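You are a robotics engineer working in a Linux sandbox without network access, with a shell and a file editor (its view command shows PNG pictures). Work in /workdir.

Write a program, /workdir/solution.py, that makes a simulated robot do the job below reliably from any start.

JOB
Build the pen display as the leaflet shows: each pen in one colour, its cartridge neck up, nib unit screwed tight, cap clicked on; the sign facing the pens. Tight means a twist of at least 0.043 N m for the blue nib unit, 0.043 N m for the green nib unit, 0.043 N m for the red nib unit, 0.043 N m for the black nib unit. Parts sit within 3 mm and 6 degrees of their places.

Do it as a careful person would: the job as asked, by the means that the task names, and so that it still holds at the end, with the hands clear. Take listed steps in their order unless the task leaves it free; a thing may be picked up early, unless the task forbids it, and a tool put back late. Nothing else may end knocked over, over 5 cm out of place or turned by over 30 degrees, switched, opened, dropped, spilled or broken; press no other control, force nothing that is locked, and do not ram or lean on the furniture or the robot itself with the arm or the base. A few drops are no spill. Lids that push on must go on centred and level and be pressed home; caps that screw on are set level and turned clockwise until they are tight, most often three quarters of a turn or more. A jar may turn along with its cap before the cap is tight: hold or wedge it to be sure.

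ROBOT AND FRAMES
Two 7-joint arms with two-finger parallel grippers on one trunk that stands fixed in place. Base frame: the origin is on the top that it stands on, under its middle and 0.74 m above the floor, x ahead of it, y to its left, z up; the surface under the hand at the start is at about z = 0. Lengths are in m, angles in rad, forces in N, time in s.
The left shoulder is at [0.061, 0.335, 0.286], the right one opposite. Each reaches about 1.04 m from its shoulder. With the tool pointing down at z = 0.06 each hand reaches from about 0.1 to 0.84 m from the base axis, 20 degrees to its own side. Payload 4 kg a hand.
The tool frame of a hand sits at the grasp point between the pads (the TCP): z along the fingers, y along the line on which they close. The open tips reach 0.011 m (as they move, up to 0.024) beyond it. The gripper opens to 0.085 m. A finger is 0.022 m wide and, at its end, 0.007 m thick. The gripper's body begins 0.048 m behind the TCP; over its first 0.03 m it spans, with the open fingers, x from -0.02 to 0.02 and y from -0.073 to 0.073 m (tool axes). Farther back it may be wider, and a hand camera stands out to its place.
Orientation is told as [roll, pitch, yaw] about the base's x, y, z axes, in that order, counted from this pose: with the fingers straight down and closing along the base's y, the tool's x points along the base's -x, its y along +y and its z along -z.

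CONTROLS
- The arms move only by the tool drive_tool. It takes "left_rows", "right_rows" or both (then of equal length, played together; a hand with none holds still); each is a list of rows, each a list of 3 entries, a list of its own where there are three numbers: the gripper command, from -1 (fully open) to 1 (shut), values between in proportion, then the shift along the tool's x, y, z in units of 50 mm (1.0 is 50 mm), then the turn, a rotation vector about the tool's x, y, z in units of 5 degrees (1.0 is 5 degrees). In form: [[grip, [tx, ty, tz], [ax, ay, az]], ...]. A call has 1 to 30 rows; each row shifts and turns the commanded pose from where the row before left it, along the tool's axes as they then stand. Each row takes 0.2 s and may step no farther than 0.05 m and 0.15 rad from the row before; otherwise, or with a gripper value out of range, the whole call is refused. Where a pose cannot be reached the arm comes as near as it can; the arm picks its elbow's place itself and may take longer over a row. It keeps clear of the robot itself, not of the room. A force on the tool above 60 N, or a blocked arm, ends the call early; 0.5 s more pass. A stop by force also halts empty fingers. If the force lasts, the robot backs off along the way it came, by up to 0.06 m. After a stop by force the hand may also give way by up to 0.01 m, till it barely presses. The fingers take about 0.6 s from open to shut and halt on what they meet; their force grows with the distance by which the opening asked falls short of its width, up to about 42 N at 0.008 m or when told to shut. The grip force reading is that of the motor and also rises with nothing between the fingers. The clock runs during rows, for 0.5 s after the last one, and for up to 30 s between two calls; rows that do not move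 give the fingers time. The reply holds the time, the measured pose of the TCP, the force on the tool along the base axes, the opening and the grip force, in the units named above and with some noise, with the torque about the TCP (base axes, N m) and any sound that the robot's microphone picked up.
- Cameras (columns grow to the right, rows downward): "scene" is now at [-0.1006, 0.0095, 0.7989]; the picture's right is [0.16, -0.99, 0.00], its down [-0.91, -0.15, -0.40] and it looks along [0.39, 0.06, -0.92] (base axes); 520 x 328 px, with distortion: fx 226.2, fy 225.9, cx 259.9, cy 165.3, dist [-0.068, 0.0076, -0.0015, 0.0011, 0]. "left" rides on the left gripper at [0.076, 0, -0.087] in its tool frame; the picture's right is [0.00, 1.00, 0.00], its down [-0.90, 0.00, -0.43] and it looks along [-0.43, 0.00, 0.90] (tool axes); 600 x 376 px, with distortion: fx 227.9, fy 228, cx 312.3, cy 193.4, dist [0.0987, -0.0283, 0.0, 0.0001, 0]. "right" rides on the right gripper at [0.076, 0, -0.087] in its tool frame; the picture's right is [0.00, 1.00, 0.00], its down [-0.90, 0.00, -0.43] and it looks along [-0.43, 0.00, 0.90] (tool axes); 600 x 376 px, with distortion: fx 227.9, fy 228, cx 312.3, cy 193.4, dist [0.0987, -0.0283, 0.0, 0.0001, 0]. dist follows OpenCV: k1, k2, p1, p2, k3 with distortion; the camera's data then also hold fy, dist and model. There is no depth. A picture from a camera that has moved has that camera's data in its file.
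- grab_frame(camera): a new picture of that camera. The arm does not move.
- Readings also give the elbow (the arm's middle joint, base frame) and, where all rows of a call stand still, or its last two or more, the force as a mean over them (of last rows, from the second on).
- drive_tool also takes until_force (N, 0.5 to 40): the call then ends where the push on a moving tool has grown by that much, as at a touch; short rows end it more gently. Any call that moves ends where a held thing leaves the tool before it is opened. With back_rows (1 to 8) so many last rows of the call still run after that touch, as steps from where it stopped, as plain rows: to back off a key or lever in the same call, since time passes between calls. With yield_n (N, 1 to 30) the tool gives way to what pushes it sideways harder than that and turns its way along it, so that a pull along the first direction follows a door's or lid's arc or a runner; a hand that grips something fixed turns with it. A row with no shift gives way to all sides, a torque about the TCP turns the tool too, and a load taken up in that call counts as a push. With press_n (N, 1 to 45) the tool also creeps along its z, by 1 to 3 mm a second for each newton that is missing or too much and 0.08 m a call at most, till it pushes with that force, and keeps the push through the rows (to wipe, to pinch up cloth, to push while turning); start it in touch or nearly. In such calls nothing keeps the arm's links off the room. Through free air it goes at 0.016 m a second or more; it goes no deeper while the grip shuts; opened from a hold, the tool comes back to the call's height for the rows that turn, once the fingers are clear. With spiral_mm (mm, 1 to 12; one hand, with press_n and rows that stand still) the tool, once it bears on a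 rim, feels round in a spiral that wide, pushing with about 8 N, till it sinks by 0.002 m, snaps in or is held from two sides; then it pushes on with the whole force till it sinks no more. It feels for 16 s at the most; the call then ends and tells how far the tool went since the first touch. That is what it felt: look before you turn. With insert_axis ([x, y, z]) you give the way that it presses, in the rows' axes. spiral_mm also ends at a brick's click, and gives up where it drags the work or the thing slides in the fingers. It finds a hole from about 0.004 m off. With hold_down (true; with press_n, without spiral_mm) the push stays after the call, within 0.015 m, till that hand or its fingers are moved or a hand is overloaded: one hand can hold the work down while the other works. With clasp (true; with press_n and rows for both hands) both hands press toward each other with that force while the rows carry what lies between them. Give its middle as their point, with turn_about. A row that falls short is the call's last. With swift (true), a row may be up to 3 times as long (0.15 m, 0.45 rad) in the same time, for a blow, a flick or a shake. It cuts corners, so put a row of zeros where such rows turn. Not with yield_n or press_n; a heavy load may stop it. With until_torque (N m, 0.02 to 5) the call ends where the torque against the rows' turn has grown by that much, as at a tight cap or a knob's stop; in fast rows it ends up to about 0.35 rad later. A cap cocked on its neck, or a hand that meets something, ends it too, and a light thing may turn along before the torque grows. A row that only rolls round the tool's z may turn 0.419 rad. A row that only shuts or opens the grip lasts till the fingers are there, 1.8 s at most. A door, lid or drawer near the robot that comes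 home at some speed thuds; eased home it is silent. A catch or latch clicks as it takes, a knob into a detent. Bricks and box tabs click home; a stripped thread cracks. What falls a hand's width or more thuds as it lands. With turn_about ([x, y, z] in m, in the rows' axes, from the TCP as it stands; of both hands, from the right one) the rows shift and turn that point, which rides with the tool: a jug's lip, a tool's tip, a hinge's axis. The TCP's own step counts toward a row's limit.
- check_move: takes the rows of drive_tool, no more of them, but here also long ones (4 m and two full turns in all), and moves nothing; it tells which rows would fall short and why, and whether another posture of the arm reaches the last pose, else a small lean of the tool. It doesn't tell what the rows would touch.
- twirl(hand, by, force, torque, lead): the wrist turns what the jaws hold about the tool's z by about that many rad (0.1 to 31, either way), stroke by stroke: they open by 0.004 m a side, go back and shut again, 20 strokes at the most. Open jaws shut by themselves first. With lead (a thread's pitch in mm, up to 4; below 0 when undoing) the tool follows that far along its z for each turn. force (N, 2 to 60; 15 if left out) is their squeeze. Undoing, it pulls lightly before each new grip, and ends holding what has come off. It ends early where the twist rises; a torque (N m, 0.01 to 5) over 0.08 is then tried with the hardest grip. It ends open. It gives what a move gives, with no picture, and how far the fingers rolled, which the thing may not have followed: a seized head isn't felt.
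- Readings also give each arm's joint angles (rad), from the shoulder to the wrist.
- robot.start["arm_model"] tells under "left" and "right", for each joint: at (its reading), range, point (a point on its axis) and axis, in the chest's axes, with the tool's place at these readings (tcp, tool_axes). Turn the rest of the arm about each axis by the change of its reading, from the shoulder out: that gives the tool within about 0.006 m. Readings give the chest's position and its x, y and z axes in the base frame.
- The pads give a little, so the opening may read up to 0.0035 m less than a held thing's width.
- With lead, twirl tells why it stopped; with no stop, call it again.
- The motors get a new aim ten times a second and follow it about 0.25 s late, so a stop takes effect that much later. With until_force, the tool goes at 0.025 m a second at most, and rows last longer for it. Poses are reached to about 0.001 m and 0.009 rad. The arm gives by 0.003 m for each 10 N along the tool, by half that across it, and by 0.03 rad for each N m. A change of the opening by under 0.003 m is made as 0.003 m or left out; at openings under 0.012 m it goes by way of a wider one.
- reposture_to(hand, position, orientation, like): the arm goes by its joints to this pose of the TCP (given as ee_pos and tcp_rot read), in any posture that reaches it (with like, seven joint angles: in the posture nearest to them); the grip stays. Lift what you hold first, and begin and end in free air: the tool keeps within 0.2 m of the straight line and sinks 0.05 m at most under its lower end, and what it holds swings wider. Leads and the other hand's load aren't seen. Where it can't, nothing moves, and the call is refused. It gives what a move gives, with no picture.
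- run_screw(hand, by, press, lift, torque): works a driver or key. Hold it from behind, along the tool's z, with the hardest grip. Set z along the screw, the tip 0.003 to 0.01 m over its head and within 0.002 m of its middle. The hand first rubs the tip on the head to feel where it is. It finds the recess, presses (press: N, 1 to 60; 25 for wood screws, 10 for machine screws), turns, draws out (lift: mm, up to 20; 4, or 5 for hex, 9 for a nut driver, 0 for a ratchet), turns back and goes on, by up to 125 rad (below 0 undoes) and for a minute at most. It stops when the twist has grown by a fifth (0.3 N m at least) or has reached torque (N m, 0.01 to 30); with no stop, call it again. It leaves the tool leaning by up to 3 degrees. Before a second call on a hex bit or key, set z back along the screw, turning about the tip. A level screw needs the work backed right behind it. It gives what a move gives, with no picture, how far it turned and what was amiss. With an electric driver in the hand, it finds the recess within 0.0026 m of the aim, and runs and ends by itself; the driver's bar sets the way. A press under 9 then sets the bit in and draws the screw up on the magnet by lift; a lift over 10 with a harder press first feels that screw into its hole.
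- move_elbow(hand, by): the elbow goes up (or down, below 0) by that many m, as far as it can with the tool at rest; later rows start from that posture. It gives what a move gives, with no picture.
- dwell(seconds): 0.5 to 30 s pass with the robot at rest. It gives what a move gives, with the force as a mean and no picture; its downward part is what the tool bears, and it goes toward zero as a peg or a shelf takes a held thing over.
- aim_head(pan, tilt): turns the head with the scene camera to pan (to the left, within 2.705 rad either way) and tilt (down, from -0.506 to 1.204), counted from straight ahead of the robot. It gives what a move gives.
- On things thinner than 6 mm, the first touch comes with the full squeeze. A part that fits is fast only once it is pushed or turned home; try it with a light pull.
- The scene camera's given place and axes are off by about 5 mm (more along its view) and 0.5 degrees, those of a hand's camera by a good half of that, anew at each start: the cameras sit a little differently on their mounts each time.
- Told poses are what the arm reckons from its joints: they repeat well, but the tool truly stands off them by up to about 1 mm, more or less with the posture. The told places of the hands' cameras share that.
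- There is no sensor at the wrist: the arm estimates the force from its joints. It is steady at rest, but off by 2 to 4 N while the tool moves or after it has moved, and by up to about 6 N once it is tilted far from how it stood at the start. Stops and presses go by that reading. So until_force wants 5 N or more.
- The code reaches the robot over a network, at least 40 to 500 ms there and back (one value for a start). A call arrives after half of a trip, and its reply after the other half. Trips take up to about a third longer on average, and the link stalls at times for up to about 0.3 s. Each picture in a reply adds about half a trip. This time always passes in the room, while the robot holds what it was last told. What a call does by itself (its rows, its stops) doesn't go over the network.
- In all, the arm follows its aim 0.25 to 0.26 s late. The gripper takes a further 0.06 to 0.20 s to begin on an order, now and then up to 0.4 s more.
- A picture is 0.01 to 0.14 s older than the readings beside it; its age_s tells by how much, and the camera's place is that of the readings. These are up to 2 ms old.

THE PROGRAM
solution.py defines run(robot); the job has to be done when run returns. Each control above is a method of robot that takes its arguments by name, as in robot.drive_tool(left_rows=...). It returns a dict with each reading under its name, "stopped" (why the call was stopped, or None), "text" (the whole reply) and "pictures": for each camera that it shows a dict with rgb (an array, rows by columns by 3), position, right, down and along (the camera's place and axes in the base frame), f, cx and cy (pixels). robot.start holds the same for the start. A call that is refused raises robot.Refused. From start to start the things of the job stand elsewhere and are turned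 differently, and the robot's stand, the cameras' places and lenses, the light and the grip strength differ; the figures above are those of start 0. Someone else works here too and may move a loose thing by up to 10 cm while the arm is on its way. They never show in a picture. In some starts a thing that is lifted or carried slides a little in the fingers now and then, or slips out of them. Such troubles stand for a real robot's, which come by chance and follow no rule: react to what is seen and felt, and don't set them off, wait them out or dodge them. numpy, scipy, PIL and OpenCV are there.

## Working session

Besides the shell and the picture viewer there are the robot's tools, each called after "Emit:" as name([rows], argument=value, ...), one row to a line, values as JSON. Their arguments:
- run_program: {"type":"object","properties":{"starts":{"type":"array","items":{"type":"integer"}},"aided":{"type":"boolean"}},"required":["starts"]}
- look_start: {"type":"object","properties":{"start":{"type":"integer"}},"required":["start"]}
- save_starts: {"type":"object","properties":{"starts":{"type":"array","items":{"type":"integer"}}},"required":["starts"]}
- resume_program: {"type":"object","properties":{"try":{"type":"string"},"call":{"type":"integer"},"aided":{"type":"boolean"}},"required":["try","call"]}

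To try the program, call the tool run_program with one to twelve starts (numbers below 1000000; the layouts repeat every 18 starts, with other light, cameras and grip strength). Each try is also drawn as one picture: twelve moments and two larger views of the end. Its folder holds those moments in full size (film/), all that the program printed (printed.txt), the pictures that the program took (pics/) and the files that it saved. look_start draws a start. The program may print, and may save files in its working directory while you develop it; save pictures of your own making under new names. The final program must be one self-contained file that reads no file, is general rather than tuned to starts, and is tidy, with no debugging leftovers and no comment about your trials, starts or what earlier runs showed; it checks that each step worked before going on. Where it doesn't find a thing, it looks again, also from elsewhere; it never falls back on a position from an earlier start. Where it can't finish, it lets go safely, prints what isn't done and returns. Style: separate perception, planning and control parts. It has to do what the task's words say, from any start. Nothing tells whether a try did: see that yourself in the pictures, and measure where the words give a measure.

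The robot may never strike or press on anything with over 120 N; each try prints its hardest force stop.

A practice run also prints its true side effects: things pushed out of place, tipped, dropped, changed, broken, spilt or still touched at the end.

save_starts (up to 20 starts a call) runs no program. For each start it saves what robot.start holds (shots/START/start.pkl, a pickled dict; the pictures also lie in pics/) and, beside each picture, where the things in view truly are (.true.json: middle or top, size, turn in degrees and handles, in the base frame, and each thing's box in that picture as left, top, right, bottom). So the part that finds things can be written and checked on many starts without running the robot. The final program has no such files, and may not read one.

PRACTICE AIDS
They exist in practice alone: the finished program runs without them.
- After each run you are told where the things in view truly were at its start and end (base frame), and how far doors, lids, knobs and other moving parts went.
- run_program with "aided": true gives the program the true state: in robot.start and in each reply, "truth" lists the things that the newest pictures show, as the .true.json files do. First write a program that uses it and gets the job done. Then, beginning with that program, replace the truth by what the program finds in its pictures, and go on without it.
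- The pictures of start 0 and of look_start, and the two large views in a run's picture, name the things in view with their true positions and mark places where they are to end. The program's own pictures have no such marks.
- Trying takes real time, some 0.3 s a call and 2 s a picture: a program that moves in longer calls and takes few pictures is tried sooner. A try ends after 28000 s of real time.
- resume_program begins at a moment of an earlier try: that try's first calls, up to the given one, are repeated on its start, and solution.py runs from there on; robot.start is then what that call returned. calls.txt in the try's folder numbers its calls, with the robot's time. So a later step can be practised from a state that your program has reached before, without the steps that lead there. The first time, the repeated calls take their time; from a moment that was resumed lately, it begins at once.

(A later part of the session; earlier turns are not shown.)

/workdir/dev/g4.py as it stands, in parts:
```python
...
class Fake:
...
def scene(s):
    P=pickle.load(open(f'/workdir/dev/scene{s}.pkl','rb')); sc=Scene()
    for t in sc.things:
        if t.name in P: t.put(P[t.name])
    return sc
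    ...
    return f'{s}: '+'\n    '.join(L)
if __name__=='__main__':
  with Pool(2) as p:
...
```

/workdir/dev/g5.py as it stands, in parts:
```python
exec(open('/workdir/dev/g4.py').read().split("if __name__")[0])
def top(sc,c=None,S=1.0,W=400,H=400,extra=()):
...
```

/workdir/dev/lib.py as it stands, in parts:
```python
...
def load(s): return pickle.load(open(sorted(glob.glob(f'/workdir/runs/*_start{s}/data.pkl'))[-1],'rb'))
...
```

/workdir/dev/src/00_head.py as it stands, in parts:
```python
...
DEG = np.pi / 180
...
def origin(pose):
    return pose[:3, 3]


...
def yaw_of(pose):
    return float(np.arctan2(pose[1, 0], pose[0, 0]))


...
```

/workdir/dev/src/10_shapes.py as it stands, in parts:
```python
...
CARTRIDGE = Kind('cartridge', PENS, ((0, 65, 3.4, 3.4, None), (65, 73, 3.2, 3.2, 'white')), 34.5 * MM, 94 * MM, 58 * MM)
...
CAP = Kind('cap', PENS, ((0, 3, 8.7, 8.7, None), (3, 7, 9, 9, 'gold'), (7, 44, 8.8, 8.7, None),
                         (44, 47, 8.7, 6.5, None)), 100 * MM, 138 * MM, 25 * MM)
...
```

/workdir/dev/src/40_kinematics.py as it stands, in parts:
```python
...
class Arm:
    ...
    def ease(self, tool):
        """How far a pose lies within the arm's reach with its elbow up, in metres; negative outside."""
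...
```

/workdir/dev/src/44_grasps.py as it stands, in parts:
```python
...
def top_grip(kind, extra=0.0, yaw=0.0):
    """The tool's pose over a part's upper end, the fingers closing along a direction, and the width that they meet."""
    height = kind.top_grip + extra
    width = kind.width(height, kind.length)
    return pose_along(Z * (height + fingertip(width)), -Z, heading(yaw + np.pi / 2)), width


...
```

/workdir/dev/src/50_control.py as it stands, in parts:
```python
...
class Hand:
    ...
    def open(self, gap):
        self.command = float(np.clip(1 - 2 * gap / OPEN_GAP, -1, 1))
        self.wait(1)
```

View /workdir/pics/a.png

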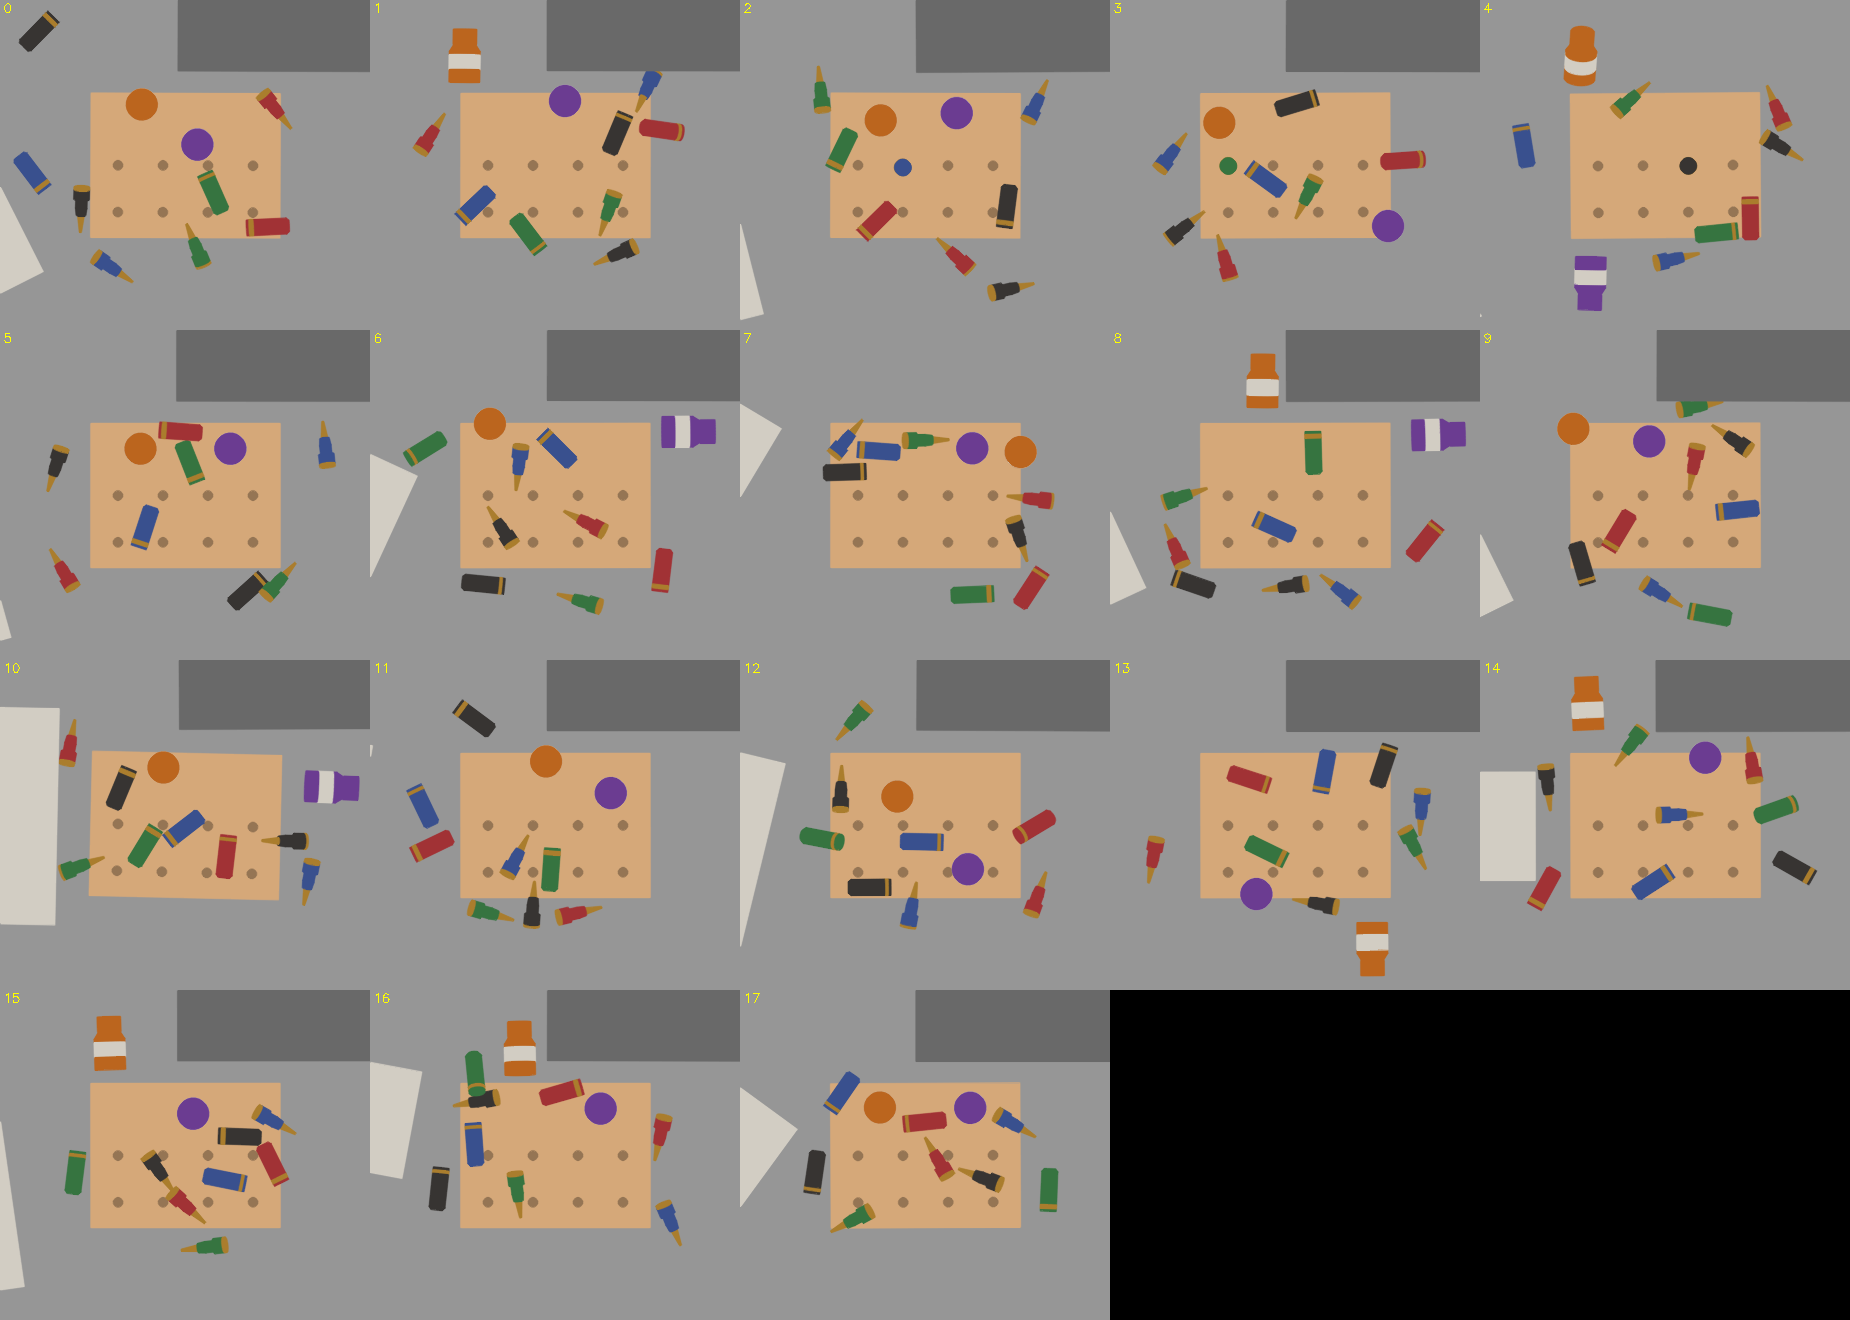

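```bash
cd /workdir; wc -l dev/e*.py dev/xlib.py; cat dev/e5.py | cut -c1-220; ls runs/007_start0 runs/008_start0 runs/009_start0
```

```text
   20 dev/e1.py
   44 dev/e2.py
   41 dev/e3.py
   30 dev/e4.py
    9 dev/e5.py
   43 dev/e6.py
   80 dev/xlib.py
  267 total
def truth(x,names):
    r=x.r.grab_frame(camera='right')
    P([ (t['name'],t['centre'],t['yaw'],t['tilt']) for t in r['truth'] if t['name'] in names])
def run(robot):
    x=X2(robot); L,Rr='left','right'
    N=['blue nib unit','blue pen barrel','pen stand']
    for by,tq,f in [(3,0.045,20),(3,0.045,20),(3,0.06,20),(3,0.06,20),(2,0.08,20),(2,0.08,40),(2,0.12,40),(2,0.2,40),(2,0.3,40),(2,0.5,40)]:
        r=robot.twirl(hand=Rr,by=by,lead=2,torque=tq,force=f)
        x.say(Rr,'twirl %s %s %s'%(by,tq,f),r); P({k:v for k,v in r.items() if not k.startswith(('left_','right_','chest','text','truth','pictures','head'))}); truth(x,N)
runs/007_start0:
calls.txt
film
film.png
h_p0.pkl
h_p1.pkl
h_p2.pkl
h_p4.pkl
h_p5.pkl
h_q0.pkl
h_q1.pkl
h_q2.pkl
h_q3.pkl
h_q4.pkl
log.txt
n_grip.pkl
n_hover.pkl
n_in.pkl
n_pre1.pkl
n_up.pkl
o_hover.pkl
o_in.pkl
o_near.pkl
o_tw0.pkl
o_tw1.pkl
o_tw2.pkl
pics
printed.txt
solution.py

runs/008_start0:
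calls.txt
film
film.png
log.txt
pics
printed.txt
solution.py

runs/009_start0:
calls.txt
film
film.png
k_hover.pkl
log.txt
o_click.pkl
o_done.pkl
o_hover.pkl
o_in.pkl
o_near.pkl
o_nib.pkl
pics
printed.txt
s_done.pkl
s_grip.pkl
s_hover.pkl
s_near.pkl
s_pre0.pkl
s_pre1.pkl
s_up.pkl
solution.py
t_done.pkl
t_hover.pkl
t_pre.pkl
t_up.pkl
```

```bash
cd /workdir; cat dev/e4.py | cut -c1-220; for r in 006 007 008; do echo == $r; cut -c1-230 runs/${r}_start0/log.txt | grep -n -i -E "twirl|twist|snap|click|heard" | head -12; done
```

```text
def truth(x,names):
    r=x.r.grab_frame(camera='right')
    P([ (t['name'],t['centre'],t['yaw'],t['tilt'],{k:v for k,v in t.items() if k not in('name','centre','yaw','tilt','box','size','foot_top_z')}) for t in r['truth'] if t['name'] in names])
def run(robot):
    x=X2(robot); L,Rr='left','right'; x.grip[L]=0.5
    hole=np.array([.3465,.0257-.0009,.0305]); Rd=rpy2R([0,0,0])
    c=np.array([.219,-.221,.006]); az=-127*D; a0=np.array([np.cos(az)*np.sin(99*D),np.sin(az)*np.sin(99*D),np.cos(99*D)])
    a=np.array([np.cos(az),np.sin(az),0]); Rg=np.c_[a,np.cross(-Z_,a),-Z_]
    g=c-a0*.0205; g[2]=.0255
    x.go(L,[.25,-.1,.25],Rg); x.go(L,g+[0,0,.1],Rg); x.gap(L,.032); x.go(L,g+[0,0,.04],Rg); x.snap(L,'n_pre1')
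    x.go(L,g,Rg,.01); x.gap(L,0); x.snap(L,'n_grip'); x.rel(L,[0,0,.2]); x.snap(L,'n_up')
    H=np.array([.33,-.05,.24])
    zp=np.array([0,-1,-1])/2**.5; zq=np.array([0,1,-1])/2**.5; a=-zq
    Rp=np.c_[a,np.cross(zp,a),zp]@Ry(9*D); Rq=np.c_[X_*-1,np.cross(zq,-X_),zq]
    x.go(Rr,H+a*.16,Rq); x.gap(Rr,.028)
    x.go(L,[.33,-.03,.26],rpy2R([0,0,-90*D])); x.go(L,H-Rp[:,2]*.0165,Rp); x.snap(L,'h_p0'); x.snap(Rr,'h_q0')
    x.go(Rr,H+a*.085,Rq); x.snap(L,'h_p1'); x.snap(Rr,'h_q1')
    x.go(Rr,H+a*.038,Rq,.005,until_force=8); x.snap(L,'h_p2'); x.snap(Rr,'h_q2')
    x.gap(Rr,0); x.say(L,'P'); x.snap(Rr,'h_q3')
    x.gap(L,.05); x.rel(L,-Rp[:,2]*.035); x.gap(L,.085);x.snap(L,'h_p4'); x.snap(Rr,'h_q4')
    x.go(Rr,H+a*.038,Rq@Rz(90*D)); x.snap(L,'h_p5'); 
    x.go(L,[.3,.25,.3],Rp)
    x.go(Rr,[hole[0],hole[1],.22],Rd); x.go(Rr,[hole[0],hole[1],.17],Rd); x.snap(Rr,'n_hover')
    x.camlook(L,hole+[-.02,.17,.1],hole+[0,0,.085],-Z_); x.snap(L,'o_hover')
    x.fine(Rr,[hole[0],hole[1],.155],Rd); x.snap(L,'o_near')
    x.rel(Rr,[0,0,-.03],.001,tag='insert',until_force=6); x.snap(L,'o_in'); x.snap(Rr,'n_in')
    N=['blue nib unit','blue pen barrel','blue ink cartridge']
    truth(x,N)
    for i in range(3):
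        x.say(Rr,'twirl',robot.twirl(hand=Rr,by=6,lead=1.5,torque=0.06,force=20)); x.snap(L,'o_tw%d'%i); truth(x,N)
== 006
== 007
27:twirl t 189.6 [346.1  25.9 133.5] [  -0.3   -0.8 -163.5] F [0.4, -1.6, 0.7] Tz 0.03 gap 0.0192 0.0 | None ['stops so far: 1, the hardest at 60 N', 'fingers rolled: 6.004', 'strokes: 4']
29:twirl t 211.4 [348.2  25.7 131.6] [ 0.6  0.4 32.6] F [0.8, -0.6, 1.2] Tz 0.07 gap 0.0192 0.1 | None ['stops so far: 1, the hardest at 60 N', 'fingers rolled: 6.004', 'strokes: 3']
31:twirl t 242.3 [347.3  25.  130.5] [ 0.6  0.1 48.9] F [0.0, -2.0, -1.8] Tz 0.06 gap 0.0192 0.0 | None ['stops so far: 1, the hardest at 60 N', 'fingers rolled: 6.004', 'strokes: 3']
== 008
1:twirl 3 0.045 20 t 264.1 [347.8  24.7 130.2] [ -0.5  -0.5 176.3] F [2.0, 0.3, 2.3] Tz 0.03 gap 0.0192 0.1 | the twist at the wrist rose to the torque asked for ['stops so far: 1, the hardest at 60 N', 'fingers rolled: 0.838', 'str
2:{'stopped': 'the twist at the wrist rose to the torque asked for', 'time_s': 264.1, 'stops so far': '1, the hardest at 60 N', 'fingers rolled': 0.838, 'strokes': 3}
4:twirl 3 0.045 20 t 275.5 [347.9  24.6 130.1] [ -0.6  -0.6 168. ] F [0.6, -1.6, 1.0] Tz 0.09 gap 0.0192 0.0 | the twist at the wrist rose to the torque asked for ['stops so far: 1, the hardest at 60 N', 'fingers rolled: 0.052', 'st
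5:{'stopped': 'the twist at the wrist rose to the torque asked for', 'time_s': 275.5, 'stops so far': '1, the hardest at 60 N', 'fingers rolled': 0.052, 'strokes': 2}
7:twirl 3 0.06 20 t 286.8 [347.6  24.7 130. ] [ -0.6  -0.6 164.4] F [3.3, -1.4, 1.7] Tz 0.08 gap 0.0192 0.0 | the twist at the wrist rose to the torque asked for ['stops so far: 1, the hardest at 60 N', 'fingers rolled: 0.035', 'str
8:{'stopped': 'the twist at the wrist rose to the torque asked for', 'time_s': 286.8, 'stops so far': '1, the hardest at 60 N', 'fingers rolled': 0.035, 'strokes': 2}
10:twirl 3 0.06 20 t 298.1 [347.8  24.6 130.1] [ -0.7  -0.6 159.2] F [1.9, -2.6, 0.8] Tz -0.04 gap 0.0192 0.0 | the twist at the wrist rose to the torque asked for ['stops so far: 1, the hardest at 60 N', 'fingers rolled: 0.035', 'st
11:{'stopped': 'the twist at the wrist rose to the torque asked for', 'time_s': 298.1, 'stops so far': '1, the hardest at 60 N', 'fingers rolled': 0.035, 'strokes': 2}
13:twirl 2 0.08 20 t 309.1 [347.8  24.4 130. ] [ -0.7  -0.8 154.3] F [1.1, -0.3, 0.6] Tz 0.06 gap 0.0192 0.0 | the twist at the wrist rose to the torque asked for ['stops so far: 1, the hardest at 60 N', 'fingers rolled: 0.035', 'str
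14:{'stopped': 'the twist at the wrist rose to the torque asked for', 'time_s': 309.1, 'stops so far': '1, the hardest at 60 N', 'fingers rolled': 0.035, 'strokes': 2}
16:twirl 2 0.08 40 t 320.8 [348.8  23.9 129.7] [ -0.8  -0.8 146.6] F [-0.1, 0.2, 1.1] Tz 0.03 gap 0.0192 0.1 | the twist at the wrist rose to the torque asked for ['stops so far: 1, the hardest at 60 N', 'fingers rolled: 0.035', 'str
17:{'stopped': 'the twist at the wrist rose to the torque asked for', 'time_s': 320.8, 'stops so far': '1, the hardest at 60 N', 'fingers rolled': 0.035, 'strokes': 2}
```

```bash
cd /workdir; cut -c1-200 runs/008_start0/log.txt | awk 'NR%3!=2' | tail -14;  grep -n -E "insert" runs/007_start0/log.txt | cut -c1-260; sed -n 26,32p runs/007_start0/log.txt | cut -c1-420; cat dev/e6.py | cut -c1-200 | sed -n 1,43p; cut -c1-220 runs/009_start0/log.txt | grep -i -E "snap|insert|press"; cat runs/008_start0/printed.txt | tail -12 | cut -c1-400
```

```text
twirl 3 0.06 20 t 298.1 [347.8  24.6 130.1] [ -0.7  -0.6 159.2] F [1.9, -2.6, 0.8] Tz -0.04 gap 0.0192 0.0 | the twist at the wrist rose to the torque asked for ['stops so far: 1, the hardest at 60 N'
[('pen stand', [0.296, -0.034, 0.015], -153.0, 0), ('blue pen barrel', [0.347, 0.025, 0.051], -98.0, 0), ('blue nib unit', [0.347, 0.025, 0.112], -24.0, 0)]
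twirl 2 0.08 20 t 309.1 [347.8  24.4 130. ] [ -0.7  -0.8 154.3] F [1.1, -0.3, 0.6] Tz 0.06 gap 0.0192 0.0 | the twist at the wrist rose to the torque asked for ['stops so far: 1, the hardest at 60 N',
[('pen stand', [0.296, -0.034, 0.015], -153.0, 0), ('blue pen barrel', [0.347, 0.025, 0.051], -97.0, 0), ('blue nib unit', [0.347, 0.025, 0.112], -23.0, 0)]
twirl 2 0.08 40 t 320.8 [348.8  23.9 129.7] [ -0.8  -0.8 146.6] F [-0.1, 0.2, 1.1] Tz 0.03 gap 0.0192 0.1 | the twist at the wrist rose to the torque asked for ['stops so far: 1, the hardest at 60 N',
[('pen stand', [0.296, -0.034, 0.015], -153.0, 0), ('blue pen barrel', [0.347, 0.025, 0.051], -97.0, 0), ('blue nib unit', [0.347, 0.025, 0.112], -23.0, 0)]
twirl 2 0.12 40 t 332.9 [348.4  23.6 129.8] [ -0.9  -0.8 136.4] F [1.4, -0.4, -0.5] Tz -0.06 gap 0.0192 0.0 | the twist at the wrist rose to the torque asked for ['stops so far: 1, the hardest at 60 N
[('pen stand', [0.296, -0.034, 0.015], -153.0, 0), ('blue pen barrel', [0.347, 0.025, 0.051], -98.0, 0), ('blue nib unit', [0.347, 0.025, 0.112], -24.0, 0)]
twirl 2 0.2 40 t 344.7 [347.8  23.7 129.8] [ -0.9  -0.8 128.5] F [1.6, -1.5, -0.9] Tz -0.07 gap 0.0192 0.0 | the twist at the wrist rose to the torque asked for ['stops so far: 1, the hardest at 60 N'
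[('pen stand', [0.296, -0.034, 0.015], -153.0, 0), ('blue pen barrel', [0.347, 0.025, 0.051], -98.0, 0), ('blue nib unit', [0.347, 0.025, 0.112], -24.0, 0)]
twirl 2 0.3 40 t 361.1 [347.3  24.1 129.6] [ 0.1 -1.  74.7] F [-0.2, 1.3, 0.9] Tz -0.1 gap 0.0192 0.0 | None ['stops so far: 1, the hardest at 60 N', 'fingers rolled: 2.007', 'strokes: 3']
[('pen stand', [0.296, -0.034, 0.015], -153.0, 0), ('blue pen barrel', [0.347, 0.025, 0.051], -98.0, 0), ('blue nib unit', [0.347, 0.025, 0.112], -24.0, 0)]
twirl 2 0.5 40 t 377.0 [347.3  25.  130. ] [ 0.9  0.  21.2] F [1.6, -0.1, -0.7] Tz 0.1 gap 0.0192 0.1 | None ['stops so far: 1, the hardest at 60 N', 'fingers rolled: 2.007', 'strokes: 2']
[('pen stand', [0.296, -0.034, 0.015], -153.0, 0), ('blue pen barrel', [0.347, 0.025, 0.051], -98.0, 0), ('blue nib unit', [0.347, 0.025, 0.112], -24.0, 0)]
25:insert t 149.2 [346.9  25.5 135.3] [ 0.  -0.1  0.4] F [1.7, 0.8, 1.3] Tz 0.07 gap 0.0124 41.8 | stopped in row 25 (right hand): the force on the tool changed by as much as was asked; the commanded pose now lies on the row's line, as far along as the tool go
[('blue pen barrel', [0.347, 0.025, 0.051], -93.0, 0, {}), ('blue nib unit', [0.346, 0.025, 0.12], -5.0, 2, {})]
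twirl t 189.6 [346.1  25.9 133.5] [  -0.3   -0.8 -163.5] F [0.4, -1.6, 0.7] Tz 0.03 gap 0.0192 0.0 | None ['stops so far: 1, the hardest at 60 N', 'fingers rolled: 6.004', 'strokes: 4']
[('blue pen barrel', [0.347, 0.025, 0.051], -97.0, 0, {}), ('blue nib unit', [0.347, 0.025, 0.116], 0.0, 0, {})]
twirl t 211.4 [348.2  25.7 131.6] [ 0.6  0.4 32.6] F [0.8, -0.6, 1.2] Tz 0.07 gap 0.0192 0.1 | None ['stops so far: 1, the hardest at 60 N', 'fingers rolled: 6.004', 'strokes: 3']
[('blue pen barrel', [0.347, 0.025, 0.051], -96.0, 0, {}), ('blue nib unit', [0.347, 0.025, 0.114], 17.0, 0, {})]
twirl t 242.3 [347.3  25.  130.5] [ 0.6  0.1 48.9] F [0.0, -2.0, -1.8] Tz 0.06 gap 0.0192 0.0 | None ['stops so far: 1, the hardest at 60 N', 'fingers rolled: 6.004', 'strokes: 3']
[('blue pen barrel', [0.347, 0.025, 0.051], -97.0, 0, {}), ('blue nib unit', [0.347, 0.025, 0.112], 33.0, 0, {})]
def truth(x,names):
    r=x.r.grab_frame(camera='right')
    P([ (t['name'],t['centre'],t['yaw'],t['tilt']) for t in r['truth'] if t['name'] in names])
def run(robot):
    x=X2(robot); L,Rr='left','right'; x.grip[Rr]=.55
    N=['blue nib unit','blue pen barrel','pen stand','blue pen cap','pen sign','orange ink bottle']
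    x.say(Rr,'tw',robot.twirl(hand=Rr,by=3,lead=2,torque=.08,force=20))
    Rd=rpy2R([0,0,0]); hole=np.array([.3465,.0257,.0305])
    x.rel(Rr,[0,0,.1]); x.snap(L,'o_nib'); x.rel(L,[0,.15,.1]); x.post(L,[.33,.2,.3],Rd); x.post(Rr,[.33,-.15,.25],Rd)
    c=np.array([.326,-.129,.009]); az=38*D
    a=np.array([np.cos(az),np.sin(az),0]); Rg=np.c_[-a,np.cross(-Z_,-a),-Z_]
    g=c-a*.014; g[2]=.0255
    x.go(Rr,g+[0,0,.15],Rg); x.gap(Rr,.032); x.go(Rr,g+[0,0,.04],Rg)
    x.go(Rr,g,Rg,.01); x.gap(Rr,0); x.rel(Rr,[0,0,.2])
    H=np.array([.33,-.05,.24])
    zp=np.array([0,1,-1])/2**.5; zq=np.array([0,-1,-1])/2**.5; a=-zq
    Rp=np.c_[-a,np.cross(zp,-a),zp]; Rq=np.c_[X_*-1,np.cross(zq,-X_),zq]
    x.go(L,H+a*.14,Rq); x.gap(L,.032); x.go(Rr,H-zp*.0165,Rp); x.go(L,H+a*.075,Rq); x.go(L,H+a*.038,Rq,.005,until_force=8)
    x.gap(L,0); x.gap(Rr,.05); x.rel(Rr,-zp*.06); x.gap(Rr,.085); x.rel(Rr,[0,-.15,0])
    x.go(L,[hole[0],hole[1],.25],Rd); x.go(L,[hole[0],hole[1],.2],Rd); x.snap(L,'k_hover')
    x.camlook(Rr,hole+[-.02,-.18,.12],hole+[0,0,.10],-Z_); x.snap(Rr,'o_hover')
    x.fine(L,[hole[0],hole[1],.18],Rd); x.snap(Rr,'o_near')
    x.rel(L,[0,0,-.04],.001,tag='insert',until_force=6); x.snap(Rr,'o_in'); truth(x,N)
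    for i in range(8):
        x.rel(L,[0,0,-.002],.001,tag='push'); truth(x,['blue pen cap'])
        if x.last['left_wrist_force'][2]>40: break
    x.snap(Rr,'o_click'); x.rel(L,[0,0,.006],.001,tag='back');x.rel(L,[0,0,.002],.001,tag='back');x.rel(L,[0,0,.002],.001,tag='back'); truth(x,N)
    x.gap(L,.03); x.rel(L,[0,0,.08]); x.snap(Rr,'o_done'); truth(x,N)
    x.rel(Rr,[0,-.1,.1]); x.go(Rr,[.33,-.3,.25],Rd)
    # sign
    ya=-153.17*D; S=np.array([.29583,-.03351,.0305]); Q=Rz(ya); slot=S+Q@[0,.035,0]
    x.go(L,[.39,.23,.25],Rd); x.gap(L,.085); x.go(L,[.39,.23,.17],Rd); x.snap(L,'s_pre0')
    x.go(L,[.393,.23,.17],rpy2R([0,0,90*D])); x.gap(L,.02); x.snap(L,'s_pre1')
    x.go(L,[.393,.23,.115],rpy2R([0,0,90*D]),.01); x.gap(L,0); x.snap(L,'s_grip'); x.rel(L,[0,0,.04],.01); x.rel(L,[0,0,.13]); x.snap(L,'s_up')
    Rs=rpy2R([0,0,90*D+(ya+90*D)])
    x.go(L,[slot[0],slot[1],.28],Rs); x.go(L,[slot[0],slot[1],.16],Rs); x.snap(L,'s_hover'); x.fine(L,[slot[0],slot[1],.143],Rs); x.snap(L,'s_near')
    x.rel(L,[0,0,-.035],.002,tag='insert',until_force=6); x.gap(L,.02); x.rel(L,[0,0,.1]); x.snap(L,'s_done'); truth(x,N)
    x.go(L,[.33,.25,.3],Rd)
    b=np.array([.398,-.248,.0]); well=S+Q@[.085,.027,0]
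    x.go(Rr,b+[0,0,.2],Rd); x.gap(Rr,.045); x.go(Rr,b+[0,0,.12],Rd); x.snap(Rr,'t_pre'); x.go(Rr,b+[0,0,.075],Rd,.01); x.gap(Rr,0); x.rel(Rr,[0,0,.15]); x.snap(Rr,'t_up')
    Rb=rpy2R([0,0,ya+90*D+90*D])
    x.go(Rr,well+[0,0,.2],Rb); x.go(Rr,well+[0,0,.09],Rb); x.snap(Rr,'t_hover'); x.fine(Rr,well+[0,0,.068],Rb)
    x.rel(Rr,[0,0,-.035],.002,tag='insert',until_force=6); x.gap(Rr,.04); x.rel(Rr,[0,0,.15]); x.snap(Rr,'t_done'); truth(x,N)
insert t 329.9 [347.1  24.9 148. ] [ 0.1  0.1 -0.4] F [-0.1, 0.4, 1.6] Tz 0.1 gap 0.0173 42.5 | stopped in row 7 (left hand): the force on the tool changed by as much as was asked; the commanded pose now lies on the row'
push t 334.9 [347.2  25.1 146.4] [ 0.  -0.1 -0.3] F [-0.4, 2.4, 13.1] Tz 0.06 gap 0.0173 42.0 | None ['heard: snap', 'stops so far: 1, the hardest at 60 N']
insert t 373.6 [312.2 -64.9 139.2] [-0.2 -0.3 26.9] F [-1.4, 0.8, 0.9] Tz 0.09 gap 0.0027 36.3 | stopped in row 6 (left hand): the force on the tool changed by as much as was asked; the commanded pose now lies on the row
insert t 398.3 [232.2 -95.9  71.2] [-0.1  0.  27.1] F [1.2, 0.6, 2.9] Tz 0.1 gap 0.0257 41.7 | stopped in row 16 (right hand): the force on the tool changed by as much as was asked; the commanded pose now lies on the row
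```

```bash
cd /workdir; export OMP_NUM_THREADS=1 OPENBLAS_NUM_THREADS=1
cat > dev/g6.py <<'E'
exec(open('/workdir/dev/g4.py').read().split("if __name__")[0])
st=load(0)['start']; H=[Fake(st,n) for n in('left','right')]
a=H[0].arm; print(a.upper,a.fore,a.hand,a.nearest,a.low,a.high,a.shoulder)
for s in range(18):
    sc=scene(s); L=[]
    for p in sc.parts:
        if p.kind in(CARTRIDGE,CAP): continue
        seat=sc.seat(p); p.put(seat,sc.stand)
        t=seat@top_grip(p.kind)[0]
        e=[h.arm.ease(t)*1000 for h in H]
        if min(e)<15: L.append(f'{p.name} {origin(t)*1000} {np.array(e).round()}')
    print(s,origin(sc.stand.pose)[:2],round(yaw_of(sc.stand.pose)/DEG),L)
E
python dev/g6.py
```

```text
0.4208288250583602 0.31442202530993274 0.3095005977377103 0.24327112571905857 [-3.05 -2.2  -3.05  0.03 -3.05 -2.04 -3.05] [3.05 2.2  3.05 2.53 3.05 2.04 3.05] [0.06 0.33 0.29]
0 [ 0.3  -0.03] -153 []
1 [0.2  0.12] 5 ['purple ink bottle [111.27 143.36  75.2 ] [-36. 230.]', 'teal sign [195.38 158.21 117.45] [  5. 190.]']
2 [ 0.22 -0.13] 14 ['blue barrel [ 162.05 -178.77   88.14] [185. -39.]', 'green barrel [ 208.58 -166.98   88.06] [185.  -6.]', 'blue nib unit [ 162.12 -178.75  128.71] [175. -16.]', 'green nib unit [ 208.64 -166.96  128.63] [175.  15.]', 'purple ink bottle [ 135.43 -126.72   74.75] [220. -15.]']
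3 [ 0.29 -0.17] -1 ['blue barrel [ 214.97 -199.16   88.83] [153. -21.]', 'green barrel [ 262.97 -199.76   88.87] [138.  13.]', 'blue nib unit [ 214.94 -199.14  129.4 ] [144.   0.]', 'purple ink bottle [ 202.7  -142.01   75.39] [213.   3.]']
4 [ 0.26 -0.15] -161 ['black barrel [ 185.67 -144.06   88.79] [212.  -3.]', 'orange ink bottle [ 191.63 -202.21   75.35] [158. -45.]']
5 [ 0.28 -0.07] 16 []
6 [ 0.27 -0.14] -25 ['blue barrel [ 194.11 -137.74   89.64] [216.   7.]']
7 [ 0.34 -0.13] 149 []
8 [ 0.32 -0.03] 25 []
9 [0.25 0.03] 26 []
10 [ 0.34 -0.14] -1 []
11 [ 0.31 -0.12] 170 []
12 [0.3  0.04] 166 []
13 [ 0.23 -0.16] 3 ['blue barrel [ 159.37 -197.55   88.63] [167. -53.]', 'green barrel [ 207.29 -194.74   88.59] [159. -24.]', 'red barrel [ 255.21 -191.93   88.56] [148.  11.]', 'blue nib unit [ 159.4  -197.51  129.2 ] [158. -28.]', 'green nib unit [ 207.32 -194.7   129.16] [150.  -2.]', 'purple ink bottle [ 143.05 -141.42   75.19] [227. -25.]']
14 [ 0.33 -0.13] -90 []
15 [ 0.25 -0.04] 8 []
16 [ 0.39 -0.12] -101 []
17 [ 0.3  -0.14] -36 []
```

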